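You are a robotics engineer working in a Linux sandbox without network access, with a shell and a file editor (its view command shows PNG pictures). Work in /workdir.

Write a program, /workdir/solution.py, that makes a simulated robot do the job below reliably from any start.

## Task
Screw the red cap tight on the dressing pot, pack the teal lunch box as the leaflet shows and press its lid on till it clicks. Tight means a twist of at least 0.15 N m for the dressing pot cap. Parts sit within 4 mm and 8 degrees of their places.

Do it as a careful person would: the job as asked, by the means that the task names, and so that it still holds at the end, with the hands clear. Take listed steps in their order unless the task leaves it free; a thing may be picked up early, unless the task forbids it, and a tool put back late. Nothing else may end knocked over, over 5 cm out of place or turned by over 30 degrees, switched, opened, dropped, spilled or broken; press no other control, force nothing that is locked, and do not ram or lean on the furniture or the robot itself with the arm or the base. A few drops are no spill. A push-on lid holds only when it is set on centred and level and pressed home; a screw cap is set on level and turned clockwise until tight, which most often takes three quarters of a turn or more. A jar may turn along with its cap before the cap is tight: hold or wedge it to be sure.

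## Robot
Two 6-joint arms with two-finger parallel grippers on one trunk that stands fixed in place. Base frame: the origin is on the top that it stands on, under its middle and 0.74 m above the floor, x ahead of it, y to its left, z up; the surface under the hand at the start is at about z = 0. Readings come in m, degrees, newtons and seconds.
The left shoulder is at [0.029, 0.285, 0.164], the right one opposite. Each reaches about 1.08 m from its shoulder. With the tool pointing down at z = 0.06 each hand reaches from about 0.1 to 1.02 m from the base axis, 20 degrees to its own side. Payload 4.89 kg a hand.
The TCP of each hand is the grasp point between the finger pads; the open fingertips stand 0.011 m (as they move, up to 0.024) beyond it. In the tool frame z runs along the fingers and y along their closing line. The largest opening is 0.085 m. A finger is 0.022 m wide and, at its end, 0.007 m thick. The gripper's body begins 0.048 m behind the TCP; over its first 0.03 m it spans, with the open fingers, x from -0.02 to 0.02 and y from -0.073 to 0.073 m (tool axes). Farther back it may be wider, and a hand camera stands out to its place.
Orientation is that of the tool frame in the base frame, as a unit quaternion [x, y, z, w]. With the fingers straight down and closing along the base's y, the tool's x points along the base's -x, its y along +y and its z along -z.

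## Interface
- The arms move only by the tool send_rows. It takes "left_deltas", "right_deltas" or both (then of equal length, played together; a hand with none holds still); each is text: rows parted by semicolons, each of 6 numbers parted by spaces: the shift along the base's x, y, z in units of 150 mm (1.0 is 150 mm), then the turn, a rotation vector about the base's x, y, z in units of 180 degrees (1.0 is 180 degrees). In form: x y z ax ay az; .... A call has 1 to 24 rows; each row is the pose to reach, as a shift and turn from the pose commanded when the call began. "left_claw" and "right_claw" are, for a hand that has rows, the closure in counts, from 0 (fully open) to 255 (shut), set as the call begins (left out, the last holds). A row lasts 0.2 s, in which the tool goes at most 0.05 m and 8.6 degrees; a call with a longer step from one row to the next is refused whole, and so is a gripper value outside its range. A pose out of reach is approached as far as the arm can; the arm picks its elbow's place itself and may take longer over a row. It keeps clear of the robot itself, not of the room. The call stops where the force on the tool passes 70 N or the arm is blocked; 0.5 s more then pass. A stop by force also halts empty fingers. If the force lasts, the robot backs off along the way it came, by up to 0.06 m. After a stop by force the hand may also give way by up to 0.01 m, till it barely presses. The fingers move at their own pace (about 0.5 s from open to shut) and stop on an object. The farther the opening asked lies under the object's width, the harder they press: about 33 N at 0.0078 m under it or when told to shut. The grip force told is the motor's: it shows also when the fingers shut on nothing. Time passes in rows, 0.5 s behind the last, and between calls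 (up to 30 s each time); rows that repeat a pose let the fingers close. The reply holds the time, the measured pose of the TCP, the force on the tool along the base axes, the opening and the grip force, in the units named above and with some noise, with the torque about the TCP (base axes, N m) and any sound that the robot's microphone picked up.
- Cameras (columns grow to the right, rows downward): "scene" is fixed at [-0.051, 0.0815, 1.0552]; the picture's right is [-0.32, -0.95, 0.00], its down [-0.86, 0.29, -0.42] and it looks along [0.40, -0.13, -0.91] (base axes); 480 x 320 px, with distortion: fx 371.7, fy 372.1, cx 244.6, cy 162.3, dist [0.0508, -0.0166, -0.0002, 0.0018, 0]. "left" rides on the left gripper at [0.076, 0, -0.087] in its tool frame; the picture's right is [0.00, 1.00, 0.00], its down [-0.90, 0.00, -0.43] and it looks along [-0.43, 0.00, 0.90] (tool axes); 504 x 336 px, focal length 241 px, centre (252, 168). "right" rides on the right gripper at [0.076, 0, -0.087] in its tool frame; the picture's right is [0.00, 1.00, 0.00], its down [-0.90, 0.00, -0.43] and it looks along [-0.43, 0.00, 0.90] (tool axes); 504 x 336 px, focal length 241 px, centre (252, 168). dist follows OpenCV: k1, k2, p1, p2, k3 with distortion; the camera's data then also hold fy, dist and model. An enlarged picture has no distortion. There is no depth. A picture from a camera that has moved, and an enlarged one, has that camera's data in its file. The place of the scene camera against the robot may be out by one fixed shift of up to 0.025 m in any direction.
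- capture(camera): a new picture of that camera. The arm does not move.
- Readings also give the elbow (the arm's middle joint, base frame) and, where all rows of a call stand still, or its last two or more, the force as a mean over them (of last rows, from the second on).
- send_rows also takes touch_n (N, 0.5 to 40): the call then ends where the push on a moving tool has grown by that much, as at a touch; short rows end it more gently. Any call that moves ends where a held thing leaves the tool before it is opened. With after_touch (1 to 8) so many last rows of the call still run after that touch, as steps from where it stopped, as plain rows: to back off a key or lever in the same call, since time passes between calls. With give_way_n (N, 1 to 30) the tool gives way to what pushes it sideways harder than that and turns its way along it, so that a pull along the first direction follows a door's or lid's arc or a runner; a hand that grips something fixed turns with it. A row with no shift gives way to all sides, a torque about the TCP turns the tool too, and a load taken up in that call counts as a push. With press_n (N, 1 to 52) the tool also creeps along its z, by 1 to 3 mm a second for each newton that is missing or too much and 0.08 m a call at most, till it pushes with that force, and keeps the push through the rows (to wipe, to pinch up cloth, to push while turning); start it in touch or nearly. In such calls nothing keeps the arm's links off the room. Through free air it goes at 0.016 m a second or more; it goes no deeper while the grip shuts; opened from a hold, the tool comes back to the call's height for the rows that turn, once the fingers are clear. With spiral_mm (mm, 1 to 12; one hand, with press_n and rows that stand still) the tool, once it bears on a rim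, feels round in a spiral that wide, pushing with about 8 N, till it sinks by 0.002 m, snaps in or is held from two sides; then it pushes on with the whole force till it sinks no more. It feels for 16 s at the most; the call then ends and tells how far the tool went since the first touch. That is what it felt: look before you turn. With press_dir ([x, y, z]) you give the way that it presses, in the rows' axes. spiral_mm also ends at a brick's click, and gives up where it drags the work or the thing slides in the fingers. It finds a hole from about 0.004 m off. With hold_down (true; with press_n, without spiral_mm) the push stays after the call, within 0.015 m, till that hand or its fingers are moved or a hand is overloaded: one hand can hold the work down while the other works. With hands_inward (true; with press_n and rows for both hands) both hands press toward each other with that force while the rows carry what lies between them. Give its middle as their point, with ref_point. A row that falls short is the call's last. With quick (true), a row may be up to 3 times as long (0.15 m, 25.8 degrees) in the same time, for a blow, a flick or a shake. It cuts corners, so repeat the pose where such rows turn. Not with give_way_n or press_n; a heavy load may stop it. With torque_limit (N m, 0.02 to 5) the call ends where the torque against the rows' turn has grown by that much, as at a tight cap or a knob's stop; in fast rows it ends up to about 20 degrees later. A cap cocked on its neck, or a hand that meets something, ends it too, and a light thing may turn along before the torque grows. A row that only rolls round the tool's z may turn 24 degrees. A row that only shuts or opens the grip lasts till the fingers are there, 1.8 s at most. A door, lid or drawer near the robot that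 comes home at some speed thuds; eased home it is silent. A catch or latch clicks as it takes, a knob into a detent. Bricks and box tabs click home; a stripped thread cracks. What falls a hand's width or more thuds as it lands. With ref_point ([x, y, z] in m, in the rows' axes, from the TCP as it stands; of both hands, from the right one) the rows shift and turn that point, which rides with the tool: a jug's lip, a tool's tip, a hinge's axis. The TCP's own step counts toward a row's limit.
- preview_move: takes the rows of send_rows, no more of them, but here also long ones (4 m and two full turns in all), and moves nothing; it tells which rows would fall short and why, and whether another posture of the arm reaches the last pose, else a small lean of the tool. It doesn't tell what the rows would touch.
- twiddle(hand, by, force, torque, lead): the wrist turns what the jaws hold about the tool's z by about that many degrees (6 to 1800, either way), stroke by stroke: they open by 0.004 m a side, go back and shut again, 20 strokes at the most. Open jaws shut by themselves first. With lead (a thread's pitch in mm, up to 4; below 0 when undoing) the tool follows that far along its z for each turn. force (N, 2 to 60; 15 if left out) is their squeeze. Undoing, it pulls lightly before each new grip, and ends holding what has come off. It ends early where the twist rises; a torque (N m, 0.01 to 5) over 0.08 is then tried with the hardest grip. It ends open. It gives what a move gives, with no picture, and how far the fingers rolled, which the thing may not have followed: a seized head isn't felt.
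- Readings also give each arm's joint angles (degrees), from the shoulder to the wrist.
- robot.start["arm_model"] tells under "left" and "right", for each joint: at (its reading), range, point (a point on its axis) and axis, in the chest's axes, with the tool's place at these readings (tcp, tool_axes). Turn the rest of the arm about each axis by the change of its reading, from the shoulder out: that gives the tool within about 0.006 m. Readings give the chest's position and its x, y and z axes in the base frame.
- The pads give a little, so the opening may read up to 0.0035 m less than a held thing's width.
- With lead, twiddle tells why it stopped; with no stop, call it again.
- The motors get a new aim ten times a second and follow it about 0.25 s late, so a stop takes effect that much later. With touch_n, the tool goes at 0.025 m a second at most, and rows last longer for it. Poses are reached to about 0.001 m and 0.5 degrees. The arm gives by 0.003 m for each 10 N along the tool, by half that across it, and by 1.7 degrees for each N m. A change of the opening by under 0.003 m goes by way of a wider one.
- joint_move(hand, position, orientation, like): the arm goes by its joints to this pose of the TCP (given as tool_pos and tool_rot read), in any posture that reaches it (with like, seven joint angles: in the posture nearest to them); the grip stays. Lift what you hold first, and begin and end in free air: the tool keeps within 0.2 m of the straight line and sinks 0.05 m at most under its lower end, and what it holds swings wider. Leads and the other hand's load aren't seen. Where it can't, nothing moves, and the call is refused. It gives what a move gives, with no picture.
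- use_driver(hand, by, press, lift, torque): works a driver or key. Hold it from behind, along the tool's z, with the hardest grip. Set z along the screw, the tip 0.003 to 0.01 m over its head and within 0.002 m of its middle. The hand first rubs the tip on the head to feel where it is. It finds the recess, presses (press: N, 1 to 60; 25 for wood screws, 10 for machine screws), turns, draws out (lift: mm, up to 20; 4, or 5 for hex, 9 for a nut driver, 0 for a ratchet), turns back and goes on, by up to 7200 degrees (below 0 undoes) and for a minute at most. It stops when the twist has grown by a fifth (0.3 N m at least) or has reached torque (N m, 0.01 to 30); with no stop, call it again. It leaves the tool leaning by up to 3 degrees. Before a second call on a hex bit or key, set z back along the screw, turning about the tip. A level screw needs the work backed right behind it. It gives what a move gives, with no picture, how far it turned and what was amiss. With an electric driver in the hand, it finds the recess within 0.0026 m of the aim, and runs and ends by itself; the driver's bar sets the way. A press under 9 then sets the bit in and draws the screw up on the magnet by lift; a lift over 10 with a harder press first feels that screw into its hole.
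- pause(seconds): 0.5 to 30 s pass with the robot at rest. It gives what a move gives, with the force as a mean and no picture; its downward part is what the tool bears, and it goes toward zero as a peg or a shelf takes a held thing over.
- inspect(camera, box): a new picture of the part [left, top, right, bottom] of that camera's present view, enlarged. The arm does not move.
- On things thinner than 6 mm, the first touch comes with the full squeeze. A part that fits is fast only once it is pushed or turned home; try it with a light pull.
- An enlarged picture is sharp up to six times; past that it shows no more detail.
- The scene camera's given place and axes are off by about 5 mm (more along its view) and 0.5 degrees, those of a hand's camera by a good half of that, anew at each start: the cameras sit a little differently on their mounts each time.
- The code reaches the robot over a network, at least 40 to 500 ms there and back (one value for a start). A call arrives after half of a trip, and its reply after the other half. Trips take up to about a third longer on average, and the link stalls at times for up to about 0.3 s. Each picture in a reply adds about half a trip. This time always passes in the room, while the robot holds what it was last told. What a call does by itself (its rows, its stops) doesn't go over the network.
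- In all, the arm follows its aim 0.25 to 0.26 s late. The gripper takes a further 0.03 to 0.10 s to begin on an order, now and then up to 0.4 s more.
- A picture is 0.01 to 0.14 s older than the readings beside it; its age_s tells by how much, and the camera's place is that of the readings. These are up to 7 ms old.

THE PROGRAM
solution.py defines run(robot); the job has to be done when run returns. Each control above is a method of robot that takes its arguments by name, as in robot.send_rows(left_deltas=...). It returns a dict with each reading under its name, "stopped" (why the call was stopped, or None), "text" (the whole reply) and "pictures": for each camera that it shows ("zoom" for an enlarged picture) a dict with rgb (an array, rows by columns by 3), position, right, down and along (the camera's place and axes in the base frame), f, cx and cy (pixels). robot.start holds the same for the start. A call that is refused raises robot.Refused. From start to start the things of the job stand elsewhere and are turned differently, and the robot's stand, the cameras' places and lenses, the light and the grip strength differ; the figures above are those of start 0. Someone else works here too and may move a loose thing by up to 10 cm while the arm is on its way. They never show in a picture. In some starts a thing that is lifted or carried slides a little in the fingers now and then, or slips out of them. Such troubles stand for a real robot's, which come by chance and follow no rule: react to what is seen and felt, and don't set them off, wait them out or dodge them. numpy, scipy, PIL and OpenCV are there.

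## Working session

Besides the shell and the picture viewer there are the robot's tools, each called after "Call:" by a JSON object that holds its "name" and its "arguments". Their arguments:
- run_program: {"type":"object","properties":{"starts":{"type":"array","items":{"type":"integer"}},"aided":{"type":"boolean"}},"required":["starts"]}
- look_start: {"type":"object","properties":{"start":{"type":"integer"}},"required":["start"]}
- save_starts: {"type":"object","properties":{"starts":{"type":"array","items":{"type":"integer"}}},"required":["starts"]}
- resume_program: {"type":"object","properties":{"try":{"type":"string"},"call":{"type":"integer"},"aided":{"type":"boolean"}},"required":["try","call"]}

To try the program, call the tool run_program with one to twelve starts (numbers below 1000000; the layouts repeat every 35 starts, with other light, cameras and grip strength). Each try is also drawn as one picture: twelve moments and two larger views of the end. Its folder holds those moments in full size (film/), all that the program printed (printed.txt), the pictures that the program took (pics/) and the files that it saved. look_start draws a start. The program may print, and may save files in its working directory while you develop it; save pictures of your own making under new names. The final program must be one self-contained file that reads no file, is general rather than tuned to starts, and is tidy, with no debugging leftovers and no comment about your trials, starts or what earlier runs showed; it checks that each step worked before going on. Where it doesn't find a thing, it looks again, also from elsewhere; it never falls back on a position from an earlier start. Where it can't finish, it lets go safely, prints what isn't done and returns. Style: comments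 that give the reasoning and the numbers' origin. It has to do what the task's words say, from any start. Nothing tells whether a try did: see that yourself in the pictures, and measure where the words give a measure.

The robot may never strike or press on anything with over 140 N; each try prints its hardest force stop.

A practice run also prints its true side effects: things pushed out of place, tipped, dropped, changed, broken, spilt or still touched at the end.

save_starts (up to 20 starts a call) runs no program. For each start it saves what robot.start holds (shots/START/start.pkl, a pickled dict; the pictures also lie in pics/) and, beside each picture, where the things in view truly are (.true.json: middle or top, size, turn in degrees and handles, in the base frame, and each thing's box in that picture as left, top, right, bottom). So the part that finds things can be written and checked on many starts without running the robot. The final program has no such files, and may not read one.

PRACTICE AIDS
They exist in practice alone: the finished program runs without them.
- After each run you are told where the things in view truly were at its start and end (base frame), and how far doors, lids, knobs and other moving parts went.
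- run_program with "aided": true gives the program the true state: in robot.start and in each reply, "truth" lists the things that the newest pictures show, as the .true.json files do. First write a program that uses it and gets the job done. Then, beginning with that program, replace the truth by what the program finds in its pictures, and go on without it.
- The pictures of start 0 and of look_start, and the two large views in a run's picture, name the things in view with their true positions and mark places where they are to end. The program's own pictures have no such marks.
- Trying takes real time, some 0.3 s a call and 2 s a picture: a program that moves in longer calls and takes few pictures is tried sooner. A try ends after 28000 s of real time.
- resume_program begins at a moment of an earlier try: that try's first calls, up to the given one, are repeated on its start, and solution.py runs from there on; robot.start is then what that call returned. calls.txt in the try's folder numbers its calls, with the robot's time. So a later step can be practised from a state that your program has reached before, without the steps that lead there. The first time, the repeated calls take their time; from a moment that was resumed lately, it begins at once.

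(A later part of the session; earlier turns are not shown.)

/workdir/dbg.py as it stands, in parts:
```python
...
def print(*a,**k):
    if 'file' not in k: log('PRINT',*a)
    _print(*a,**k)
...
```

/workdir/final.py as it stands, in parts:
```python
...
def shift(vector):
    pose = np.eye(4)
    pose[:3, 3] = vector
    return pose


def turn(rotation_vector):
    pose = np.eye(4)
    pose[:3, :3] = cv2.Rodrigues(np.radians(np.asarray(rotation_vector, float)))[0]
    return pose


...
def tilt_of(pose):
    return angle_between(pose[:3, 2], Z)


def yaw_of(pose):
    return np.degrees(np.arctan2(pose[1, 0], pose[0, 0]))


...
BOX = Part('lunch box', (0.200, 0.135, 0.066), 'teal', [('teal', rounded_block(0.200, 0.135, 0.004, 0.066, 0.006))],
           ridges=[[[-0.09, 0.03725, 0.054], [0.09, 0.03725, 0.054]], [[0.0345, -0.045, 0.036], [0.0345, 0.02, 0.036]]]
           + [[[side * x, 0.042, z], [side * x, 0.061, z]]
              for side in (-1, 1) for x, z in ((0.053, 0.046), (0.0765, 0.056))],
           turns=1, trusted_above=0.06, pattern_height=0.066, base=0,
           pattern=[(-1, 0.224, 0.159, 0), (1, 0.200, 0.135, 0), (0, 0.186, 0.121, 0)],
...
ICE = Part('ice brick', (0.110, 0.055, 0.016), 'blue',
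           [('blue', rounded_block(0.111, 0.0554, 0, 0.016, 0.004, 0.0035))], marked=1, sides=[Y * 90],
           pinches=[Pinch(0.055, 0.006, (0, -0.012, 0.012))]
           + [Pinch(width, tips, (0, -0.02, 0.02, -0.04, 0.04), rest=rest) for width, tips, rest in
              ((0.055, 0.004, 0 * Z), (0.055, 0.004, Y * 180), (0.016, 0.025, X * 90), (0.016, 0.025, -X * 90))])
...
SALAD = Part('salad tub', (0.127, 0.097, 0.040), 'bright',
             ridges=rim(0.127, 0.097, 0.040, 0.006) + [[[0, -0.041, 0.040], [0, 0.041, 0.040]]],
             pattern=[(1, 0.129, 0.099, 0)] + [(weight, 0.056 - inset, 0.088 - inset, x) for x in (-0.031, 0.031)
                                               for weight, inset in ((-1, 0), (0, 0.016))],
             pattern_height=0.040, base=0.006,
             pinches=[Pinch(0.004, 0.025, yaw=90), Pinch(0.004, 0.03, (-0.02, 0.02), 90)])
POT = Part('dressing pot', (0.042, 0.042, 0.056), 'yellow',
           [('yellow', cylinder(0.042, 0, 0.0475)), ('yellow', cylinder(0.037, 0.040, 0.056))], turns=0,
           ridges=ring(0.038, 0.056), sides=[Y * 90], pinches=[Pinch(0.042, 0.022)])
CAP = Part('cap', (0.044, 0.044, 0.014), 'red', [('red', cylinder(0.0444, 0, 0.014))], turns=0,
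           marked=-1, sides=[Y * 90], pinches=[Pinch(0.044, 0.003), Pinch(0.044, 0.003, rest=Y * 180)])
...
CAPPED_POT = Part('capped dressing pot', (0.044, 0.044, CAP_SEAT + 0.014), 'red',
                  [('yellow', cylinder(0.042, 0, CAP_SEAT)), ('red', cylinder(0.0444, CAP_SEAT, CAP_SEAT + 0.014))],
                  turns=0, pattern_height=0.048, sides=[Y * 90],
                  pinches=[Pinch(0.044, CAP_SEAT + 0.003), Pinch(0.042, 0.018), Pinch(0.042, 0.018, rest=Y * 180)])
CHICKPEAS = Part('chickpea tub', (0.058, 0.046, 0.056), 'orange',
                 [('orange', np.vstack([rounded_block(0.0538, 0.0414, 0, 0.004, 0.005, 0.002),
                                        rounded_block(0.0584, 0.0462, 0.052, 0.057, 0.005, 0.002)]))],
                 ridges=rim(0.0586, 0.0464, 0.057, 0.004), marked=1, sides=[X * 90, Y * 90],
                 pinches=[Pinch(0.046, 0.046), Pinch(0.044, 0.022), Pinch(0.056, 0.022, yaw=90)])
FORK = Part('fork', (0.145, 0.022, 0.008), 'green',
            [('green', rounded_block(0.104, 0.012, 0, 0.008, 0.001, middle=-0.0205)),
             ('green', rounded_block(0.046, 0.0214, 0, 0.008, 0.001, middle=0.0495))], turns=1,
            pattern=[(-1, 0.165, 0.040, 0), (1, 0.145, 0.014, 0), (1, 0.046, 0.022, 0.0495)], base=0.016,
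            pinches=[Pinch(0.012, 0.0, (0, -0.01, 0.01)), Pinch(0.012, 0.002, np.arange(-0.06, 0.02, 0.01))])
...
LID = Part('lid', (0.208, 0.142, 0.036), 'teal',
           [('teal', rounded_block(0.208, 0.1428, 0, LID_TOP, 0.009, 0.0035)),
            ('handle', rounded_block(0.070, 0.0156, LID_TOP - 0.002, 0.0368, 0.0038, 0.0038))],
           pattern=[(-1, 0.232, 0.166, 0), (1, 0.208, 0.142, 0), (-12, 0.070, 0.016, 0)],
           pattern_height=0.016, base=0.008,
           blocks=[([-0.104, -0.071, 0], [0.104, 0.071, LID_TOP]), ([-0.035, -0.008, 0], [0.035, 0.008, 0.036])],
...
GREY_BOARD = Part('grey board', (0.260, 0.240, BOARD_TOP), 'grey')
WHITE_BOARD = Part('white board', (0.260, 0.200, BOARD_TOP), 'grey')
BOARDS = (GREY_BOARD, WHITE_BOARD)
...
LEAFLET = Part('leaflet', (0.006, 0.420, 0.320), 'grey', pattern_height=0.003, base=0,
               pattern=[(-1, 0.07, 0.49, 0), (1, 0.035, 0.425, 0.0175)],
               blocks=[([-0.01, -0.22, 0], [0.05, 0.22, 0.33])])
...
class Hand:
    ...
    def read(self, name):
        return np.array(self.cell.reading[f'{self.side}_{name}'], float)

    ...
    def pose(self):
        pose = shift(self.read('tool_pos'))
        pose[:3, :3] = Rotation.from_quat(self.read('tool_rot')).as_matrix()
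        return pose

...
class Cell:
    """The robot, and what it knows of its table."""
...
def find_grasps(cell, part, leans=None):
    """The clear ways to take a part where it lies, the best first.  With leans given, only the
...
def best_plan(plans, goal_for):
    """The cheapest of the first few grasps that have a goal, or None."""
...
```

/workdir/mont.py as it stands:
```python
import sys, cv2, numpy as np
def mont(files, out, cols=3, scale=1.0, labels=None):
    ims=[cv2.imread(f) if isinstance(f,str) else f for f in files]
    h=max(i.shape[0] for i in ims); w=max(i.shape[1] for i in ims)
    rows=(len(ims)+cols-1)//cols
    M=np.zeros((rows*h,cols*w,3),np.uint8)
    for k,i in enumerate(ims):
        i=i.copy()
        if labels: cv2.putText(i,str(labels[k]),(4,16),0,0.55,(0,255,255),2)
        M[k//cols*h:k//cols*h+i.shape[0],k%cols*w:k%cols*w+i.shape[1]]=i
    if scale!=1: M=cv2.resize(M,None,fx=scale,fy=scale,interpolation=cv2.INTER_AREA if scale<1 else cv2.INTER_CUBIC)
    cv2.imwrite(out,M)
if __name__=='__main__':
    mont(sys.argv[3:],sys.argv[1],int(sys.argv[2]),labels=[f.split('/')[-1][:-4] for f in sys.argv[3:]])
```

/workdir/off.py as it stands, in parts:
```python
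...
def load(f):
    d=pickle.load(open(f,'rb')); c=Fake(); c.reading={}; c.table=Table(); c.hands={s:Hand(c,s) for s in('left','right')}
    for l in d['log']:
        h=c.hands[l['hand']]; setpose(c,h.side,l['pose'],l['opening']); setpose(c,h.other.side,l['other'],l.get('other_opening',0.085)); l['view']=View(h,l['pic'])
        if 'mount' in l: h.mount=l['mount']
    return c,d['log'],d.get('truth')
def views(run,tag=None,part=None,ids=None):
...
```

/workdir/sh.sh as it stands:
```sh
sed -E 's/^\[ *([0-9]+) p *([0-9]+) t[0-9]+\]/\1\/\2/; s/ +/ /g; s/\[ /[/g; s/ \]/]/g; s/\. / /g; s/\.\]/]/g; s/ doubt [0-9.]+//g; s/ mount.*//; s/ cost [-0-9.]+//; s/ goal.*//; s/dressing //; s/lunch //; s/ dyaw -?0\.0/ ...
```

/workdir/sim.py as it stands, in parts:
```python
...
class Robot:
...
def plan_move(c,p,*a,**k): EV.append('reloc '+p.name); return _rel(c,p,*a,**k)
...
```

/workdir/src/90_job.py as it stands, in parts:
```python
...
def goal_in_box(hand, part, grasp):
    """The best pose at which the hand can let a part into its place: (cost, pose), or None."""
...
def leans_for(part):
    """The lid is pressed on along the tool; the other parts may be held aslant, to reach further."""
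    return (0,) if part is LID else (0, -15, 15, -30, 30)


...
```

```bash
cd /workdir; for s in 44 41; do echo == $s; cat runs/031_start$s/log.txt | sh sh.sh 250 | grep -B7 -A8 "! " | cut -c1-250; done
```

```text
== 44
370/113 look_into_box fork at [264 -96 50] err [-0.4 -0.1 -0] tilt 0.0/0 sh [0.93 0.89] misfit [1 0.2]
374/113 feel True off [0.6 0.1 7.6] [0.2 0.1 0.1]
374/113 touch_top left lean 0 high -0.4
381/115 look_into_box salad tub at [210 -44 39] err [0 0.8 -1.3] tilt 0.9/0 dyaw 0.1 sh [0.98 1] misfit [1.6 1] | capped pot at [205 -147 31] err [-0.7 0.4 -1] tilt 0.4/0 sh [0.75 1] n [44 42] misfit [1.4 0.4] | chickpea tub at [157 -130 29] err [0.2
387/119 ex chickpea tub at [160 -130 34] err [2.6 -0.3 2] tilt 89.5/0 dyaw 76.9 sh [0.56 0.84]
393/123 ex chickpea tub at [159 -131 32] err [2.2 -1.4 -0.1] tilt 93.1/0 dyaw -45.8 sh [0.8 0.86]
393/123 plan_move chickpea tub
393/123 ! the chickpea tub cannot be moved to where it is needed.
399/127 ex box at [214 -79 33] err [-1.3 0.6 -0] tilt 0.0/0 sh [0.96 0.99]
403/129 look_into_box salad tub at [210 -45 39] err [0.3 -0.1 -1] tilt 0.6/0 dyaw 0.1 sh [0.76 1] misfit [1.4 0.7] | capped pot at [205 -147 32] err [-0.7 -0.3 0.3] tilt 0.5/0 sh [0.75 0.92] n [36 40] misfit [1.3 0.5] | chickpea tub at [158 -130 30] 
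409/133 ex lid at [412 -466 26] err [-0.2 0.1 -0] tilt 0.0/0 dyaw 0.7 sh [0.94 0.92]
409/133 pick lid right lean 0 open 0.040 tool yaw 83
414/134 feel False off [0 0.1 1.2] [0.2 -0 -0.1] last fit lid at [412 -466 26] err [-0.1 0.1 -0] tilt 0.0/0 dyaw 0.6 sh [0.8]
416/134 pick grip 0.0157 43.7
419/135 in hand lid at [215 -80 106] err [-0.2 -0.3 0.2] tilt 0.2/0 dyaw 0.6 moved [-0.1 0 -0.4] [0.1 0.2 -0.1] sh [0.9] [99]
421/135 feel True off [0.6 -0.7 20.3] [0.1 0.2 0]
== 41
83/50 ex pot at [211 -279 32] err [-0.1 0.3 -0.5] tilt 17.4/17 sh [0.95 0.83]
83/50 find_strokes {}
83/50 plan_move pot
83/50 find_strokes {'right': (50, 160), 'left': (0, 160)}
83/50 pick pot right lean 45 open 0.066 tool yaw 9
87/51 feel False off [2.7 0.1 0.2] [-0 0.2 -0.3] last fit pot at [211 -279 32] err [-0.1 -0.2 -0.5] tilt 17.4/17 sh [0.91]
89/51 r {} [215.8 -277.3 139.3] j6 0.8 F [0.3, -0.2, -0.7] T [0.01, 0.0, 0.0] 0.0 row 5 (right hand): the held thing left the tool; the commanded pose is now the []
89/51 ! the pot slipped out of the fingers.
97/55 ex cap at [242 -369 15] err [0 0.9 -0] tilt 0.0/0 sh [0.93 0.96]
103/59 ex pot at [146 -313 21] err [-0.2 0.9 0.4] tilt 89.9/90 sh [1 0.97]
103/59 find_strokes {}
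103/59 plan_move pot
103/59 pick pot left lean 90 open 0.066 tool yaw -151
116/60 feel False off [0.9 1.9 -0.5] [0 -0.1 -0.2] last fit pot at [146 -313 22] err [-0 0.5 1.2] tilt 89.9/90 sh [1]
118/60 pick grip 0.042 37.1
120/61 in hand pot at [181 -136 109] err [0.3 0.3 0.7] tilt 90.6/90 moved [0.1 -0.3 0.6] [0 0.5 0.1] sh [0.89] [96]
--
153/67 release pot 0
161/71 ex pot at [192 -100 21] err [0.3 -0.1 0.1] tilt 89.8/90 sh [0.91 0.99]
161/71 find_strokes {}
161/71 plan_move pot
161/71 find_strokes {'right': (50, 160), 'left': (0, 160)}
161/71 pick pot right lean 45 open 0.066 tool yaw 89
172/72 feel True off [0.4 1.5 3] [0.2 -0 0.2] last fit pot at [192 -100 21] err [0.5 -0.1 -0.4] tilt 89.8/90 sh [0.95]
172/72 ! the fingers met something on their way to the pot.
180/76 ex cap at [242 -369 15] err [0.4 1 -0] tilt 0.0/0 sh [0.95 0.98]
187/80 ex pot at [192 -100 22] err [-0.3 -0.1 0.8] tilt 88.3/90 sh [0.99 0.9]
187/80 find_strokes {}
187/80 plan_move pot
187/80 find_strokes {'right': (20, 160), 'left': (0, 160)}
187/80 pick pot right lean 45 open 0.047 tool yaw 90
197/81 feel False off [2.2 0 0.5] [0 0.1 0.1] last fit pot at [193 -100 20] err [0.5 0.9 -0.6] tilt 88.3/90 sh [0.97]
199/81 pick grip 0.0417 37.4
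--
287/91 set_aside capped pot
288/92 in hand capped pot at [394 -202 219] err [-0.4 -0.3 0.5] tilt 0.9/0 moved [-0 -0.3 -0.6] [0 0.1 0] sh [0.77] [99]
296/92 feel True off [-0.2 0.2 21] [-0.2 0.1 0.1]
296/92 release capped pot 0
304/96 ex ice brick at [232 185 18] err [1 0.3 1.6] tilt 3.6/11 dyaw -0.6 sh [0.86 0.67]
304/96 pick ice brick left lean 0 open 0.079 tool yaw -70
312/97 feel False off [-0.7 0.4 1.3] [0.3 0.4 -0.1] last fit ice brick at [231 183 18] err [0.2 -1.8 1.7] tilt 3.6/11 dyaw -1.0 sh [0.52]
313/97 ! the fingers shut to 30 mm instead of 55 mm.
316/97 FELL left [0.233 0.186 0.049] [0.234 0.187 0.112] [22.6 -17.3 0 153.1 136.4 86.2 -47.7] [0.026 -0.041] [0.3] ['time: 620.4', "left joints allow a turn about the tool's z of: [120.0, -220.0]"]
316/97 ! the left hand did not get through: it fell short.
323/101 ex box at [344 2 34] err [0.3 -0 0.8] tilt 1.9/0 dyaw -0.6 sh [0.95 0.85]
329/105 ex ice brick at [225 183 14] err [-0.5 -0.8 -0.7] tilt 12.3/11 dyaw 0.5 sh [0.89 0.87]
329/105 pick ice brick right lean 0 open 0.079 tool yaw -77
335/106 feel False off [-2.4 -0.7 -0.2] [-0.2 0.3 0.3] last fit ice brick at [225 184 14] err [-0.3 0 -0.6] tilt 12.3/11 dyaw 0.5 sh [0.94]
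337/106 pick grip 0.0554 37.4
340/107 in hand ice brick at [325 34 97] err [-0.6 -0.2 0.4] tilt 1.5/0 dyaw -0.6 moved [0.4 -0.2 -0.5] [0.2 0.2 0.2] sh [0.95] [104]
341/108 sight_box at [344 2 34] err [-0.1 -0 0.8] tilt 1.9/0 dyaw -0.6
344/108 feel False off [0.9 1.2 1] [0.1 -0.3 -0.2]
```

```bash
cd /workdir; grep -n "" runs/031_start44/log.txt | grep -E "chick" | cut -c1-700; echo; cat runs/031_start41/log.txt | sh sh.sh 250 | sed -n '1,200p' | cut -c1-220 | grep -v "^[0-9/]* [lr] {"; cat src/30_vision.py | sed -n '150,358p'
```

```text
7:[ 60 p 34 t99] examine chickpea tub at [ 418. -109.   28.] err [ 0.3  0.5 -0. ] tilt 0.0/0 dyaw -0.1 sh [0.87 0.94] n [172 172] doubt 0.3
80:[312 p 99 t536] examine chickpea tub at [ 418. -109.   28.] err [ 0.3  0.1 -0. ] tilt 0.0/0 dyaw 0.1 sh [0.84 0.99] n [172 172] doubt 0.3
81:[312 p 99 t536] pick chickpea tub right cost 5.2 lean 0 open 0.070 tool yaw 1 goal [ 0.157 -0.132  0.021]
82:[319 p100 t548] feel False off [-1.1  0.3 -0.3] [0.  0.  0.3] last fit chickpea tub at [ 418. -109.   28.] err [ 0.5  0.2 -0. ] tilt 0.0/0 dyaw 0.2 sh [0.89] n [172] doubt 0.2
84:[324 p101 t557] in hand chickpea tub at [ 157. -132.  112.] err [ 0.4 -1.6 -3.3] tilt 0.9/0 dyaw 0.3 moved [-1.1  0.3  3.3] [ 0.7 -0.4 -0.2] sh [0.65, 0.71, 0.71, 0.71, 0.37, 0.35] [141]
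87:[329 p102 t564] release chickpea tub [ 0.  -0.2 13.2]
88:[335 p104 t572] look_into_box chickpea tub at [ 158. -130.   30.] err [ 0.6  0.1 -2.3] tilt 0.5/0 dyaw -0.1 sh [0.88 0.97] n [ 93 117] doubt 1.1 misfit [2.7 1.1]
100:[381 p115 t644] look_into_box salad tub at [210. -44.  39.] err [ 0.   0.8 -1.3] tilt 0.9/0 dyaw 0.1 sh [0.98 1.  ] n [119 114] doubt 1.0 misfit [1.6 1. ] | capped dressing pot at [ 205. -147.   31.] err [-0.7  0.4 -1. ] tilt 0.4/0 dyaw 0.0 sh [0.75 1.  ] n [44 42] doubt 1.8 misfit [1.4 0.4] | chickpea tub at [ 157. -130.   29.] err [ 0.2  0.1 -3.2] tilt 0.9/0 dyaw -0.1 sh [0.94 0.91] n [129  98] doubt 1.1 misfit [3.5 1.4] | fork at [264. -95.  50.] err [-0.5  0.6 -0. ] tilt 0.0/0 dyaw -0.2 sh [0.76 0.76] n [83 89] doubt 0.8 misfit [1. 0.]
101:[387 p119 t650] examine chickpea tub at [ 160. -130.   34.] err [ 2.6 -0.3  2. ] tilt 89.5/0 dyaw 76.9 sh [0.56 0.84] n [66 57] doubt 0.6
102:[393 p123 t665] examine chickpea tub at [ 159. -131.   32.] err [ 2.2 -1.4 -0.1] tilt 93.1/0 dyaw -45.8 sh [0.8  0.86] n [93 44] doubt 0.6
103:[393 p123 t665] plan_move chickpea tub
104:[393 p123 t665] PRINT Setback: the chickpea tub cannot be moved to where it is needed.
106:[403 p129 t692] look_into_box salad tub at [210. -45.  39.] err [ 0.3 -0.1 -1. ] tilt 0.6/0 dyaw 0.1 sh [0.76 1.  ] n [119 111] doubt 1.1 misfit [1.4 0.7] | capped dressing pot at [ 205. -147.   32.] err [-0.7 -0.3  0.3] tilt 0.5/0 dyaw 0.0 sh [0.75 0.92] n [36 40] doubt 1.9 misfit [1.3 0.5] | chickpea tub at [ 158. -130.   30.] err [ 0.7 -0.2 -1.6] tilt 0.3/0 dyaw 0.0 sh [0.67 0.94] n [104 121] doubt 1.1 misfit [2.2 1.3] | fork at [264. -97.  50.] err [-0.3 -0.6 -0. ] tilt 0.0/0 dyaw -0.1 sh [0.69 0.68] n [90 91] doubt 0.9 misfit [1.5 0.1]

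19/9 calibrate right at [345 2 33] err [0.8 -0 -0] tilt 0.0/0 dyaw -0.6 [0.57, 0.96]
29/14 calibrate left at [344 2 33] err [0.1 -0.1 -0] tilt 0.0/0 dyaw -0.5 [0.5, 0.85]
35/18 ex lid at [418 -343 26] err [0 -0.5 -0] tilt 0.0/0 sh [1 0.65]
41/22 ex ice brick at [232 185 16] err [1.4 0.3 -0.1] tilt 4.6/11 dyaw -0.6 sh [0.78 0.91]
47/26 ex salad tub at [439 326 28] err [1 -0.7 0] tilt 0.0/0 dyaw -0.1 sh [1 1]
53/30 ex fork at [332 269 20] err [0.3 0.1 0] tilt 0.0/0 dyaw -0.3 sh [0.58 0.97]
59/34 ex chickpea tub at [174 30 28] err [-0.6 -0 0] tilt 0.0/0 dyaw -0.5 sh [0.73 0.59]
65/38 ex pot at [211 -279 32] err [-0.1 -0.3 -1.2] tilt 17.2/17 sh [0.85 0.94]
71/42 ex cap at [243 -370 15] err [0.6 0 -0] tilt 0.0/0 sh [0.99 0.98]
77/46 ex cap at [243 -370 15] err [0.6 0.2 -0] tilt 0.0/0 sh [0.97 0.98]
83/50 ex pot at [211 -279 32] err [-0.1 0.3 -0.5] tilt 17.4/17 sh [0.95 0.83]
83/50 find_strokes {}
83/50 plan_move pot
83/50 find_strokes {'right': (50, 160), 'left': (0, 160)}
83/50 pick pot right lean 45 open 0.066 tool yaw 9
87/51 feel False off [2.7 0.1 0.2] [-0 0.2 -0.3] last fit pot at [211 -279 32] err [-0.1 -0.2 -0.5] tilt 17.4/17 sh [0.91]
89/51 ! the pot slipped out of the fingers.
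97/55 ex cap at [242 -369 15] err [0 0.9 -0] tilt 0.0/0 sh [0.93 0.96]
103/59 ex pot at [146 -313 21] err [-0.2 0.9 0.4] tilt 89.9/90 sh [1 0.97]
103/59 find_strokes {}
103/59 plan_move pot
103/59 pick pot left lean 90 open 0.066 tool yaw -151
116/60 feel False off [0.9 1.9 -0.5] [0 -0.1 -0.2] last fit pot at [146 -313 22] err [-0 0.5 1.2] tilt 89.9/90 sh [1]
118/60 pick grip 0.042 37.1
120/61 in hand pot at [181 -136 109] err [0.3 0.3 0.7] tilt 90.6/90 moved [0.1 -0.3 0.6] [0 0.5 0.1] sh [0.89] [96]
123/61 feel True off [-0.5 -0.6 20.8] [-0.1 -0 0]
123/61 release pot 0
133/65 ex pot at [180 -140 21] err [-0.1 -0.3 0.3] tilt 90.0/90 sh [1 0.98]
133/65 find_strokes {}
133/65 plan_move pot
133/65 pick pot right lean 60 open 0.066 tool yaw 149
140/66 feel False off [-1.4 0.4 1.7] [0 -0.2 -0.2] last fit pot at [180 -140 23] err [0.1 -0.2 2.4] tilt 90.0/90 sh [0.86]
142/66 pick grip 0.0422 37.6
145/67 in hand pot at [202 -104 108] err [0.2 -0.4 1.4] tilt 89.0/90 moved [0.1 -0.3 1.3] [0.2 -0.8 -0.3] sh [0.95] [101]
153/67 feel True off [-0.8 0.1 21.4] [0.2 -0.2 -0.1]
153/67 release pot 0
161/71 ex pot at [192 -100 21] err [0.3 -0.1 0.1] tilt 89.8/90 sh [0.91 0.99]
161/71 find_strokes {}
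161/71 plan_move pot
161/71 find_strokes {'right': (50, 160), 'left': (0, 160)}
161/71 pick pot right lean 45 open 0.066 tool yaw 89
172/72 feel True off [0.4 1.5 3] [0.2 -0 0.2] last fit pot at [192 -100 21] err [0.5 -0.1 -0.4] tilt 89.8/90 sh [0.95]
172/72 ! the fingers met something on their way to the pot.
180/76 ex cap at [242 -369 15] err [0.4 1 -0] tilt 0.0/0 sh [0.95 0.98]
187/80 ex pot at [192 -100 22] err [-0.3 -0.1 0.8] tilt 88.3/90 sh [0.99 0.9]
187/80 find_strokes {}
187/80 plan_move pot
187/80 find_strokes {'right': (20, 160), 'left': (0, 160)}
187/80 pick pot right lean 45 open 0.047 tool yaw 90
197/81 feel False off [2.2 0 0.5] [0 0.1 0.1] last fit pot at [193 -100 20] err [0.5 0.9 -0.6] tilt 88.3/90 sh [0.97]
199/81 pick grip 0.0417 37.4
202/82 in hand pot at [302 -203 114] err [1.6 -1.4 -0.5] tilt 6.5/2 moved [0.3 -0.2 2.6] [0.2 -6.1 -0.7] sh [0.62, 0.64, 0.65, 0.64, 0.85] [102]
207/82 feel True off [1.6 1.3 21.3] [-0 -0 0.1]
207/82 release pot 0
215/86 ex pot at [295 -194 36] err [-0.5 0.6 -0] tilt 0.0/0 sh [0.9 0.93]
215/86 find_strokes {'right': (110, 160), 'left': (0, 160)}
215/86 pick cap left lean 0 open 0.068 tool yaw -159
228/87 feel False off [0.4 -0.1 0.4] [0.4 -0.2 0.3] last fit cap at [242 -370 15] err [0.2 0 -0] tilt 0.0/0 sh [0.98]
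230/87 pick grip 0.0441 38.0
233/88 in hand cap at [297 -195 121] err [-0.2 0.3 0.9] tilt 0.6/0 moved [-0.1 -0.3 -0.4] [0 0.8 0] sh [0.91] [88]
238/89 feel True off [0.4 -0.4 12.7] [0 0 -0.1]
264/89 bring_hands_together [0.394 -0.202 0.262] yaw 100 lean 90
266/91 in hand capped pot at [395 -204 219] err [-0.2 0.4 0.4] tilt 1.0/0 moved [-1.5 0.2 -0.4] [-0.3 -0.8 -0] sh [0.87] [99 113]
270/91 read_twist 0.02
274/91 feel False off [1 1.1 -0.9] [-0.1 -0.1 0.1]
281/91 read_twist -0.06
285/91 read_twist 0.26
287/91 set_aside capped pot
288/92 in hand capped pot at [394 -202 219] err [-0.4 -0.3 0.5] tilt 0.9/0 moved [-0 -0.3 -0.6] [0 0.1 0] sh [0.77] [99]
296/92 feel True off [-0.2 0.2 21] [-0.2 0.1 0.1]
296/92 release capped pot 0
304/96 ex ice brick at [232 185 18] err [1 0.3 1.6] tilt 3.6/11 dyaw -0.6 sh [0.86 0.67]
304/96 pick ice brick left lean 0 open 0.079 tool yaw -70
312/97 feel False off [-0.7 0.4 1.3] [0.3 0.4 -0.1] last fit ice brick at [231 183 18] err [0.2 -1.8 1.7] tilt 3.6/11 dyaw -1.0 sh [0.52]
313/97 ! the fingers shut to 30 mm instead of 55 mm.
316/97 FELL left [0.233 0.186 0.049] [0.234 0.187 0.112] [22.6 -17.3 0 153.1 136.4 86.2 -47.7] [0.026 -0.041] [0.3] ['time: 620.4', "left joints allow a turn about the tool's z of: [120.0, -220.0]"]
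316/97 ! the left hand did not get through: it fell short.
323/101 ex box at [344 2 34] err [0.3 -0 0.8] tilt 1.9/0 dyaw -0.6 sh [0.95 0.85]
329/105 ex ice brick at [225 183 14] err [-0.5 -0.8 -0.7] tilt 12.3/11 dyaw 0.5 sh [0.89 0.87]
329/105 pick ice brick right lean 0 open 0.079 tool yaw -77
335/106 feel False off [-2.4 -0.7 -0.2] [-0.2 0.3 0.3] last fit ice brick at [225 184 14] err [-0.3 0 -0.6] tilt 12.3/11 dyaw 0.5 sh [0.94]
337/106 pick grip 0.0554 37.4
340/107 in hand ice brick at [325 34 97] err [-0.6 -0.2 0.4] tilt 1.5/0 dyaw -0.6 moved [0.4 -0.2 -0.5] [0.2 0.2 0.2] sh [0.95] [104]
341/108 sight_box at [344 2 34] err [-0.1 -0 0.8] tilt 1.9/0 dyaw -0.6
344/108 feel False off [0.9 1.2 1] [0.1 -0.3 -0.2]
349/108 release ice brick [0.1 -0.5 15.5]
356/110 look_into_box ice brick at [328 32 13] err [0.5 -2 1.3] tilt 1.9/0 dyaw 0.4 sh [0.73 0.74] misfit [1.3 1]
360/110 feel True off [0.7 -0.5 6] [0.1 0.1 -0.2]
360/110 touch_top right lean 0 high -2.0
368/114 ex salad tub at [438 326 28] err [0.3 -0.7 0] tilt 0.0/0 sh [0.99 0.84]
368/114 pick salad tub left lean 0 open 0.028 tool yaw 98
380/115 feel False off [0.5 -0.7 1] [-0.1 0.4 -0.3] last fit salad tub at [439 327 28] err [0.8 -0.2 0] tilt 0.0/0 dyaw -0.1 sh [0.96]
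382/115 pick grip 0.0039 35.0
386/116 in hand salad tub at [328 33 108] err [-0.2 -0.5 1] tilt 1.6/1 dyaw 0.2 moved [0.1 -0.2 1.9] [0.1 0 0.1] sh [0.93] [84]
387/117 sight_box at [343 2 34] err [-0.9 0.2 0.8] tilt 1.9/0 dyaw -0.5
395/117 feel True off [-0.2 0.2 0.5] [0.1 -0.3 0.2]
395/117 release salad tub [-0.2 0 0.5]
402/119 look_into_box salad tub at [327 33 40] err [0.3 -0.1 0.2] tilt 0.8/0 dyaw -0.5 sh [0.97 0.83] misfit [1.3 1.4]
408/123 ex capped pot at [140 -180 28] err [0.1 -0.4 -0] tilt 0.0/0 sh [0.94 0.98]
408/123 pick capped pot right lean 0 open 0.068 tool yaw -125
415/124 feel False off [1.1 -1.1 2.3] [0 -0.3 0.1] last fit capped pot at [141 -180 28] err [0.6 -0.1 -0] tilt 0.0/0 sh [0.88]
417/124 pick grip 0.0438 37.6
419/125 in hand capped pot at [357 -61 115] err [0.4 1 -0.1] tilt 1.8/2 moved [0.3 0 0.2] [0.1 -0.1 0] sh [0.92] [104]
420/126 sight_box at [345 2 34] err [0.9 0.3 0.8] tilt 1.9/0 dyaw -0.7
428/126 feel False off [0.4 0.4 -0.1] [0.2 -0.3 0.4]
428/126 release capped pot [-0.6 0.8 -0]
434/128 look_into_box capped pot at [358 -64 33] err [-0.6 -0.2 1.1] tilt 1.2/0 sh [0.88 0.77] misfit [0.9 0.9]
441/132 ex chickpea tub at [175 29 28] err [-0.2 -0.6 -0] tilt 0.0/0 dyaw -0.7 sh [0.47 0.91]
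441/132 pick chickpea tub left lean 0 open 0.070 tool yaw -150
450/133 feel False off [-0.1 -0.6 -0.5] [0 -0 0.1] last fit chickpea tub at [175 30 28] err [0.1 -0.1 -0] tilt 0.0/0 dyaw 0.1 sh [0.6]
452/133 pick grip 0.0458 37.8
454/134 in hand chickpea tub at [307 -66 115] err [0.3 -0.7 0.3] tilt 2.1/2 moved [-0.3 -0.1 -0.3] [0 -0.2 -0.1] sh [0.68, 0.7, 0.69, 0.69, 0.69, 0.68] [133]
455/135 sight_box at [344 2 34] err [0.2 -0.2 0.9] tilt 1.9/0 dyaw -0.8
463/135 feel False off [1.4 -0.2 -0.4] [0.2 -0.1 0.3]
463/135 release chickpea tub [0 1 16.7]
471/137 look_into_box chickpea tub at [307 -67 31] err [-0.1 0.3 -1.3] tilt 1.5/0 dyaw -0.1 sh [0.85 0.76] misfit [3.4 1]
479/141 ex chickpea tub at [306 -67 32] err [-0.7 -0.1 0.2] tilt 0.7/0 dyaw -0.4 sh [0.75 0.69]
485/145 ex fork at [332 269 20] err [0.1 0.1 -0] tilt 0.0/0 dyaw -0.3 sh [0.81 0.94]
485/145 pick fork left lean 0 open 0.036 tool yaw 95
491/146 feel False off [0.2 -1.4 0.4] [-0.2 -0 -0.3] last fit fork at [332 269 20] err [0.4 0.5 0] tilt 0.0/0 dyaw -0.3 sh [0.98]
493/146 pick grip 0.0119 37.5
495/147 in hand fork at [395 3 94] err [0.5 -0 1.9] tilt 1.8/2 dyaw 0.3 moved [0.3 -0.3 -0.3] [0 -0 0.4] sh [0.84] [103]
496/148 sight_box at [344 2 34] err [0.4 0.2 0.9] tilt 1.9/0 dyaw -0.8
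504/148 feel False off [0.1 -0.3 -1] [0.1 -0.1 0.1]
511/148 release fork [-1.1 -1 20.8]
518/150 look_into_box fork at [396 6 49] err [-0 0.8 -0.9] tilt 1.9/0 dyaw -0.5 sh [0.78 0.89] misfit [1.1 1.1]
522/150 feel True off [0.6 0.7 9.5] [-0.1 -0.2 -0.1]
522/150 touch_top left lean 0 high 1.5
529/152 look_into_box salad tub at [329 33 41] err [1 -0.2 1] tilt 0.8/0 dyaw -0.5 sh [0.53 0.89] misfit [0.8 1.2] | capped pot at [360 -64 33] err [-0.4 0.4 1.5] tilt 1.6/0 sh [0.79 1] n [34 42] misfit [1.2 1.4] | chick
535/156 ex lid at [418 -343 26] err [0.2 -0.7 -0] tilt 0.0/0 dyaw -0.2 sh [0.89 0.9]
535/156 pick lid right lean 0 open 0.040 tool yaw -97
543/157 feel False off [0.2 1 -1.5] [0 -0 -0] last fit lid at [418 -342 26] err [0.3 0 -0] tilt 0.0/0 dyaw -0.2 sh [0.99]
545/157 pick grip 0.0161 37.5
547/158 in hand lid at [348 2 107] err [-0.4 0.7 0.2] tilt 2.0/2 dyaw -0.3 moved [0 0.1 -0.4] [-0.1 -0.3 -0] sh [0.93] [96]
552/158 feel True off [-0.3 -0.6 17.8] [0.1 -0.3 0.3]
557/158 release lid [-0.1 0.7 -0.8]
564/160 look_into_box lid at [347 1 74] err [0.4 -0.5 -0.4] tilt 0.5/0 dyaw -0.2 sh [0.82 1] misfit [1.5 1.6]
564/160 PRINT The box is packed and shut.
        thin = light - ndimage.grey_opening(light, (1, 2 * glint + 1))
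        behind = ndimage.maximum_filter1d(shares, glint + 1, origin=glint // 2)
        shares = np.maximum(shares, np.minimum(ramp(thin, 0.12, 0.1), behind))
    lines, shares, offsets = lines[:, glint:-glint], shares[:, glint:-glint], offsets[glint:-glint]

    def falls(values):      # the mean over four pixels before each place, less that over four behind it
        total = np.cumsum(values, axis=1)
        return (2 * total[:, 8:-8] - total[:, :-16] - total[:, 16:]) / 8

    step, nearness = falls(shares), 1 - 0.3 * (offsets[8:-8] / (reach + 1)) ** 2
    rows, best = np.arange(len(step)), (step * nearness).argmax(1)
    found = step[rows, best] > 0.4
    if any_edge:
        contrast = np.linalg.norm(falls(np.log(lines + 12)), axis=2)
        sharpest = contrast.argmax(1)
        best = np.where(found, best, sharpest)
        found |= (contrast[rows, sharpest] > 0.25) & (np.abs(sharpest - count) < count)
    # The edge lies at the steepest change of colour close to that step.
    slope = np.linalg.norm(lines[:, 2:] - lines[:, :-2], axis=2)[rows[:, None], best[:, None] + np.arange(3, 13)]
    weight = (slope - 0.6 * slope.max(1, keepdims=True)).clip(0) + 1e-6
    return offsets[best + 4] + 0.5 * (weight @ np.arange(10)) / weight.sum(1), found


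def find_ridges(view, pixels, across, half_width, reach):
    """Along each line, the middle of a bright stripe: (offset in pixels, its contrast)."""
    fine = 4        # samples in half a stripe
    step = np.maximum(half_width, 0.9)[:, None] / fine
    count = int(np.ceil(reach / np.median(step))) + 1
    offsets = np.arange(-count - 2 * fine, count + 2 * fine + 1) * step
    lines = np.mean([view.sample(pixels[:, None] + offsets[..., None] * across[:, None]
                                 + slide * across[:, None, ::-1] * [1, -1]) for slide in (-2, 0, 2)], axis=0)
    light = np.log(lines[..., 1] + 2 * lines[..., 2] + 30)
    flank = np.append(-np.ones(fine - 1), 0)
    stripe = np.concatenate([flank, np.full(2 * fine - 1, 2 * fine / (2 * fine - 1)), flank[::-1]])
    stripe -= stripe.mean()
    contrast = ndimage.correlate1d(light, stripe / stripe.clip(0).sum(), axis=1)[:, 2 * fine:-2 * fine]
    best = (contrast * (1 - 0.4 * np.linspace(-1, 1, 2 * count + 1) ** 2))[:, 1:-1].argmax(1) + 1
    before, peak, after = (contrast[np.arange(len(best)), best + k] for k in (-1, 0, 1))
    between = np.clip((after - before) / (4 * peak - 2 * before - 2 * after + 1e-9), -1, 1)
    return (best - count + between) * step[:, 0], peak


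def find_edges(view, part, pose, reach, any_edge=False):
    """Match the part's outline and ridges to the picture, within reach of where they should be.

    Returns the matched points (part frame), for each the plane through the camera on which the
    picture puts it (camera frame, scaled to give distances in pixels), and how many were tried."""
    lines = list(outline_points(view, part, pose))
    if len(part.ridges) and angle_between(view.camera[:3, 3] - apply(pose, part.ridges[0, 0]), pose[:3, 2]) < 65:
        points, across = [], []
        for start, end in part.ridges:
            count = int(np.ceil(np.linalg.norm(end - start) / min(0.004, part.radius / 14)))
            points.append(start + (end - start) * (np.arange(count)[:, None] + 0.5) / count)
            along = np.diff(view.project(apply(pose, [start, end])), axis=0)
            across.append(np.repeat(unit(along[:, ::-1] * [1, -1]), count, axis=0))
        lines.append((None, np.vstack(points), np.vstack(across)))
    matched, planes, tried = [np.zeros((0, 3))], [np.zeros((0, 3))], 0
    for colour, points, directions in lines:
        others, world = view.things.keys() - {part}, apply(pose, points)
        # An edge does not show behind another thing, nor before one of its own colour.
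        shown = (view.shows(world) & ~view.crosses(others, world)
                 & ~view.crosses([other for other in others if other.colour == colour], world, np.inf))
        if not shown.any():
            continue
        points, directions = points[shown], directions[shown]
        pixels, size = view.project(apply(pose, points)), view.pixel_size(apply(pose, points))
        pixel_reach = np.clip(reach / np.median(size), 2, 60)
        if colour is None:
            offsets, contrast = find_ridges(view, pixels, directions, WALL / 2 / size, pixel_reach)
            found = contrast > 0.06
        else:
            offsets, found = find_steps(view, colour, pixels, directions, np.median(size), pixel_reach, any_edge)
        edge = ((pixels - view.centre) * directions).sum(1) + offsets
        matched.append(points[found])
        planes.append((np.column_stack([directions, -edge / view.focal]) / size[:, None])[found])
        tried += len(points)
    return np.vstack(matched), np.vstack(planes), tried


def nudge(six):
    """A small move: a shift, then a rotation vector in radians."""
    return shift(six[:3]) @ turn(np.degrees(six[3:]))


def spreads(x, y, z, about_x, about_y, about_z):
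    return np.append([x, y, z], np.radians([about_x, about_y, about_z]))


# How far a fit may be expected to move a part from the first guess.
FREE = spreads(0.03, 0.03, 0.02, 15, 15, 20)
ON_THE_TABLE = spreads(0.03, 0.03, 1e-5, 0.002, 0.002, 20)
LAST_LOOK = spreads(0.003, 0.003, 1e-4, 0.1, 0.1, 2)
IN_THE_BOX = spreads(0.01, 0.01, 0.01, 4, 4, 10)
# In the tool's axes.  The flat pads fix three of these, and a load slides along the fingers first.
IN_THE_FINGERS = spreads(0.0007, 0.0005, 0.004, 0.7, 4, 0.7)
SHAKEN = spreads(0.008, 0.001, 0.008, 1.4, 10, 1.4)
MOUNT = spreads(0.004, 0.004, 0.004, 0.4, 0.4, 0.4)     # a little over the stated error of a hand camera
# How far from their expected places edges are looked for, round by round.
FAR_REACH = (0.016, 0.012, 0.007, 0.004, 0.002, 0.0012)
NEAR_REACH = (0.006, 0.003, 0.0015, 0.0012)


class Fit:
    """The pose at which a part best matches some views, by robust least squares.

    spread tells how far it may differ from the guess, about the anchor (the part's middle if left
    out).  With a hand given, the place of that hand's camera is solved for too.  A part that is
    expected at the guess may do without its colour in the last rounds.  shares tells for each
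    view what share of the edges in sight were found where the pose puts them."""

    def __init__(self, part, views, guess, spread=FREE, reaches=FAR_REACH, anchor=None, hand=None, expected=False):
        anchor = guess @ shift(part.middle) if anchor is None else anchor
        stiffness = 1 / np.append(spread, MOUNT) ** 2
        moved = np.zeros(12)
        self.part, self.pose = part, guess
        for reach in reaches:
            edges = [find_edges(view, part, self.pose, reach, expected and reach <= 0.002) for view in views]
            for _ in range(4):
                normal, pull = np.diag(stiffness), -stiffness * moved
                for view, (points, planes, _) in zip(views, edges):
                    slopes, misses = self.misses(view, points, planes, anchor @ shift(moved[:3]))
                    slopes[:, 6:] *= view.hand is hand
                    # Blur shifts an edge by up to 0.6 mm toward its darker side, so that much is no miss.
                    tolerance = max(0.6, max(0.0006, reach / 4) / view.pixel_size(self.pose[:3, 3]))
                    # Neighbouring edge points share their errors, so each counts as good to 3 pixels.
                    weighted = slopes / (1 + (misses / tolerance) ** 2)[:, None] ** 1.5 / 3 ** 2
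                    normal, pull = normal + weighted.T @ slopes, pull - weighted.T @ misses
                change = np.linalg.solve(normal, pull)
                pivot = anchor @ shift(moved[:3])
                self.pose = pivot @ nudge(change[:6]) @ inverse(pivot) @ self.pose
                moved += change
                if hand is not None:
                    hand.mount = hand.mount @ nudge(change[6:])
        self.doubt = np.sqrt(np.diag(np.linalg.inv(normal)))[:6]
        self.hits = np.array([(np.abs(self.misses(view, points, planes, anchor)[1])
                               < max(1.0, 0.0008 / view.pixel_size(self.pose[:3, 3]))).sum()
                              for view, (points, planes, _) in zip(views, edges)])
        self.tried = np.array([tried for _, _, tried in edges])
        self.shares = self.hits / np.maximum(self.tried, 20)
        self.share = self.hits.sum() / max(self.tried.sum(), 20)

    def misses(self, view, points, planes, pivot):
        """By how many pixels each point misses its edge, and how that changes with the unknowns."""
        world = apply(self.pose, points)
        in_camera, in_pivot = apply(inverse(view.camera), world), apply(inverse(pivot), world)
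        normals = planes @ view.camera[:3, :3].T @ pivot[:3, :3]
        slopes = np.hstack([normals, np.cross(in_pivot, normals), -planes, -np.cross(in_camera, planes)])
        return slopes, (planes * in_camera).sum(1)


def confirm(part, views, pose, spread=LAST_LOOK, anchor=None):
    """Fit a part that should be within a few millimetres of a pose."""
    return Fit(part, views, pose, spread, FAR_REACH[2:], anchor, expected=True)


def looks_wrong(part, pose, views):
    """Whether a view shows a blank face where the pose has the marked one, or the reverse."""
    patch = np.stack(np.meshgrid(*[np.linspace(-0.31, 0.31, 40)] * 2, [0.0]), -1).reshape(-1, 3) * min(part.size[:2])
    for view, side in itertools.product(views, (1, -1) if part.marked else ()):
        points = apply(pose, patch + part.middle * (1 + side))
        if (angle_between(view.camera[:3, 3] - points[0], side * pose[:3, 2]) < 60 and view.shows(points).all()
                and not view.crosses(view.things.keys() - {part}, points).any()):
            light = np.log(view.sample(view.project(points).reshape(40, 40, 2)).sum(-1) + 20)
            grain = np.std(light - cv2.GaussianBlur(light, (0, 0), 6))
            if (grain > 0.05) != (side == part.marked):     # blank faces give under 0.035, marked ones over 0.07
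                return True
    return False


def lowest(part, pose):
    return apply(pose, part.hull)[:, 2].min()


def best_fit(part, views, middle, yaw, last_pose):
    """Fit a part whose middle and yaw are roughly known, in whichever way it has come to rest.
    Its last pose is among the first guesses, which tells apart poses that look alike."""
    def merit(fit):     # nothing sinks into the table, and things mostly stand upright
        return (fit.share - 0.3 * looks_wrong(part, fit.pose, views) - 0.1 * round(tilt_of(fit.pose) / 90)
                - 40 * max(0, -0.001 - lowest(part, fit.pose)))

    def fits(rest, yaws):
        return [Fit(part, views, shift(middle) @ turn(Z * angle) @ turn(rest) @ shift(-part.middle), spread)
                for angle in yaws]

    # The slim fork shows little of a roll about its length, and cannot rest so.
    spread = FREE / [1, 1, 1, 30 if part is FORK else 1, 1, 1]
    # A nearly square blot tells little about the yaw.
    upright = [0] if not part.turns else yaw + np.arange(0, 360 / part.turns, 180 if part.size[0] > 0.1 else 45)
    best = max(fits(0 * Z, upright) + fits(turn_between(np.eye(4), last_pose), [0]), key=merit)
    if part is SALAD:       # its two halves look alike, and one may have been taken for the other
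        best = max([best] + [Fit(part, views, best.pose @ shift(X * x), spread) for x in (-0.062, 0.062)], key=merit)
    # Dropped, a part may lean on something, or have toppled.
    yaws = yaw + np.arange(0, 360, 180 if part.size[0] > 0.1 else 45)
    for tilt in (90, 180, 45, 135) if part.sides else (30, 55):
        if merit(best) < 0.78:      # a true fit of a thing in plain sight scores more
            for axis in (X, Y) if part.turns == 2 else (X, Y, -X, -Y) if part.turns else (Y,):
                best = max([best] + fits(axis * tilt, upright if tilt == 180 else yaws), key=merit)
    best = Fit(part, views, best.pose, spread)
    # Tilt and height are the least sure.  Across a board's edge a small part leans by 10 degrees
    # or more, and the lid by 3; if it leans less, it simply lies flat on something.
    if tilt_of(best.pose) < np.degrees(0.7 * BOARD_TOP / part.size[0]):
        level = turn(Z * yaw_of(best.pose))
        level[:3, 3] = apply(best.pose, part.middle) - part.middle
        height = np.round(level[2, 3] / BOARD_TOP) * BOARD_TOP
        if abs(height - level[2, 3]) < 0.003 and 0 <= height <= 2 * BOARD_TOP:
            flat = Fit(part, views, shift(Z * (height - level[2, 3])) @ level, ON_THE_TABLE, NEAR_REACH)
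            flat.shares, flat.share, flat.doubt = best.shares, best.share, best.doubt
            return flat
    return best
```

```bash
cd /workdir; cat off.py; cat > t_42.py <<'E'
import sys; sys.argv=sys.argv[:1]
exec(open('sim.py').read())
import pickle
D=pickle.load(open('runs/031_start42/views.pkl','rb')); v=D['views'][-1]
P={p.name:p for p in (BOX,ICE,SALAD,POT,CAP,CAPPED_POT,CHICKPEAS,FORK,LID,LEAFLET,*BOARDS)}
print({k:(t[:3,3].round(3),round(yaw_of(t))) for k,t in v['things'].items()})
print({k:(t['centre'],t.get('yaw'),t.get('tilt')) for k,t in v['truth'].items()})
r=Robot(); c=Cell(r); r.cell=c; EV=[]
c.table.poses={P[k]:t for k,t in v['things'].items()}
for b,n in ((GREY_BOARD,'grey lunch box board'),(WHITE_BOARD,'white lunch box board')):
    t=v['truth'][n]; c.table.poses.setdefault(b,shift([*t['centre'][:2],0])@turn(Z*(t['yaw']+90)))
c.table.packed={ICE,SALAD,CAPPED_POT}
print(c.table.poses[CHICKPEAS].round(3))
for c.setbacks in (0,3):
    g=find_grasps(c,CHICKPEAS); print(len(g))
    for p in g[:12]: print(p.hand.side,round(p.cost,1),p.width,p.opening,round(180-tilt_of(p.grasp)),round(180-tilt_of(p.pose@p.grasp)),(p.pose@p.grasp)[:3,2].round(2))
    find=lambda: best_plan(find_grasps(c,CHICKPEAS,leans_for(CHICKPEAS)),lambda plan: goal_in_box(plan.hand,CHICKPEAS,plan.grasp))
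    try: print(plan_move(c,CHICKPEAS,find))
    except Trouble as e: print(e)
E
export OMP_NUM_THREADS=1 OPENBLAS_NUM_THREADS=1; python t_42.py
```

```text
import glob,pickle,sys,time
exec(''.join(open(f).read() for f in sorted(glob.glob('/workdir/src/*.py'))))
from mont import mont
np.set_printoptions(linewidth=250,suppress=True)
NAMES={'teal lunch box':BOX,'ice brick':ICE,'salad tub':SALAD,'chickpea tub':CHICKPEAS,'dressing pot':POT,'lunch fork':FORK,'dressing pot cap':CAP,'lunch box lid':LID}
TN={v:k for k,v in NAMES.items()}; TN[CAPPED_POT]='dressing pot'
BYNAME={p.name:p for p in list(NAMES.values())+[CAPPED_POT,LEAFLET,*BOARDS]}
class Fake: pass
def setpose(c,side,T,op):
    c.reading[side+'_tool_pos']=T[:3,3]; c.reading[side+'_tool_rot']=Rotation.from_matrix(T[:3,:3]).as_quat(); c.reading[side+'_opening']=op
def load(f):
    d=pickle.load(open(f,'rb')); c=Fake(); c.reading={}; c.table=Table(); c.hands={s:Hand(c,s) for s in('left','right')}
    for l in d['log']:
        h=c.hands[l['hand']]; setpose(c,h.side,l['pose'],l['opening']); setpose(c,h.other.side,l['other'],l.get('other_opening',0.085)); l['view']=View(h,l['pic'])
        if 'mount' in l: h.mount=l['mount']
    return c,d['log'],d.get('truth')
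def views(run,tag=None,part=None,ids=None):
    d=pickle.load(open(f'/workdir/runs/{run}/views.pkl' if '/' not in run else run+'/views.pkl','rb')); H={}
    for s,m in d['mounts'].items(): H[s]=Fake(); H[s].mount=m
    out=[]
    for r in d['views']:
        if (ids and r['id']+1 not in ids) or (tag and r['tag']!=tag) or (part and r['part']!=part.name): continue
        v=View.__new__(View); v.__dict__.update(r); v.hand=H[r['side']]; v.things={BYNAME[k]:t for k,t in r['things'].items()}
        v.raw=cv2.imdecode(r['png'],1); v.rgb=cv2.GaussianBlur(v.raw.astype(np.float32),(0,0),0.6)*r['gains']; v.rgb=v.rgb.clip(0,255*r['gains'].min()); out.append(v)
    return out
def tpose(t):
    p=NAMES[t['name']]; T=shift(t['centre'])@turn(Z*t['yaw'])
    if t['tilt']>60: T=T@turn(X*90)
    return T@shift(-p.middle)
def img(v): return np.clip(v.rgb[:,:,::-1],0,255).astype(np.uint8).copy()
def draw(v,part,pose,reach=0.0012,up=1):
    im=img(v)
    if up>1: im=cv2.resize(im,None,fx=up,fy=up,interpolation=cv2.INTER_CUBIC)
    def dot(p,c): cv2.circle(im,(int(((p[0]+.5)*up-.5)*16),int(((p[1]+.5)*up-.5)*16)),14,c,-1,cv2.LINE_AA,4)
    al=[p for _,p,_ in outline_points(v,part,pose)]+[np.linspace(a,b,2+int(np.linalg.norm(b-a)/0.006)) for a,b in part.ridges]
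    P=apply(pose,np.vstack(al))
    for p,s in zip(v.project(P).clip(-1e3,2e3),v.shows(P)&~v.crosses(v.things.keys()-{part},P)): dot(p,(255,0,255) if s else (255,255,255))
    pts,pl,_=find_edges(v,part,pose,reach)
    if len(pts):
        m=(pl*apply(inverse(v.camera),apply(pose,pts))).sum(1)
        for p,e in zip(v.project(apply(pose,pts)),m): dot(p,(0,0,0) if abs(e)<max(1,0.0008/v.pixel_size(pose[:3,3])) else (0,0,255))
    return im
STARTS=(0,1,2,4,6,7,8,11,13,15,17,20)
def recal(V):
    """recompute the mounts from the last calibration views"""
    out={}
    for side in('right','left'):
        W=[v for v in V if v.tag=='calibrate' and v.side==side][-5:]; W=W[1:]; h=W[0].hand; t=W[-1].truth['teal lunch box']
        h.mount=np.eye(4); f=Fit(BOX,W,tpose(t),ON_THE_TABLE,hand=h); out[side]=(f,W,h)
    return out
{'leaflet': (array([ 0.512, -0.065,  0.   ]), 0), 'lid': (array([ 0.404, -0.331,  0.008]), 82), 'fork': (array([0.233, 0.167, 0.016]), -91), 'lunch box': (array([ 0.282, -0.064, -0.   ]), -86), 'ice brick': (array([ 0.265, -0.033,  0.004]), 94), 'salad tub': (array([ 0.265, -0.034,  0.02 ]), -86), 'capped dressing pot': (array([ 0.297, -0.132,  0.004]), -86), 'chickpea tub': (array([0.48 , 0.073, 0.021]), 179)}
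{'teal lunch box': ([0.281, -0.065, 0.033], -86.0, 0), 'ice brick': ([0.264, -0.034, 0.012], 94.0, 0), 'salad tub': ([0.263, -0.035, 0.04], 94.0, 0), 'chickpea tub': ([0.481, 0.101, 0.022], 178.0, 88), 'dressing pot': ([0.297, -0.13, 0.032], -129.0, 0), 'lunch fork': ([0.233, 0.168, 0.02], -91.0, 0), 'dressing pot cap': ([0.297, -0.13, 0.058], 160.0, 0), 'lunch box lid': ([0.404, -0.331, 0.026], 82.0, 0), 'lunch box leaflet': ([0.609, -0.062, 0.133], -90.0, 0), 'grey lunch box board': ([0.356, -0.365, 0.004], -90.0, 0), 'white lunch box board': ([0.256, 0.168, 0.008], -91.0, 0)}
[[-1.    -0.015  0.022  0.48 ]
 [ 0.023 -0.072  0.997  0.073]
 [-0.013  0.997  0.072  0.021]
 [ 0.     0.     0.     1.   ]]
0
the chickpea tub cannot be moved to where it is needed
0
the chickpea tub cannot be moved to where it is needed
```

```bash
cd /workdir; cat t_v.py; python - <<'E'
import pickle
D=pickle.load(open('runs/031_start44/views.pkl','rb'))
for v in D['views'][112:126]: print(v['id'],v['call'],v['tag'],v['part'])
E
```

```text
# t_v.py run:id:part ...   draws the part at its noted pose
exec(open('off.py').read())
ims=[];lab=[];C={}
for spec in sys.argv[1:]:
    r,i,n=spec.split(':'); v,=views(r,ids=[int(i)])
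    if n:
        p=BYNAME[n]; pose=v.things[p]; f=Fit(p,[v],pose,LAST_LOOK,FAR_REACH[2:]); print(spec,v.tag,round(f.share,2),f.tried); ims.append(draw(v,p,f.pose))
    else: ims.append(img(v))
    lab.append(spec[4:])
mont(ims,'v/m.png',4,0.62,lab)
112 370 look_into_box fork
113 379 look_into_box salad tub
114 381 look_into_box salad tub
115 383 examine chickpea tub
116 384 examine chickpea tub
117 386 examine chickpea tub
118 387 examine chickpea tub
119 389 examine chickpea tub
120 390 examine chickpea tub
121 392 examine chickpea tub
122 393 examine chickpea tub
123 395 examine lunch box
124 396 examine lunch box
125 398 examine lunch box
```

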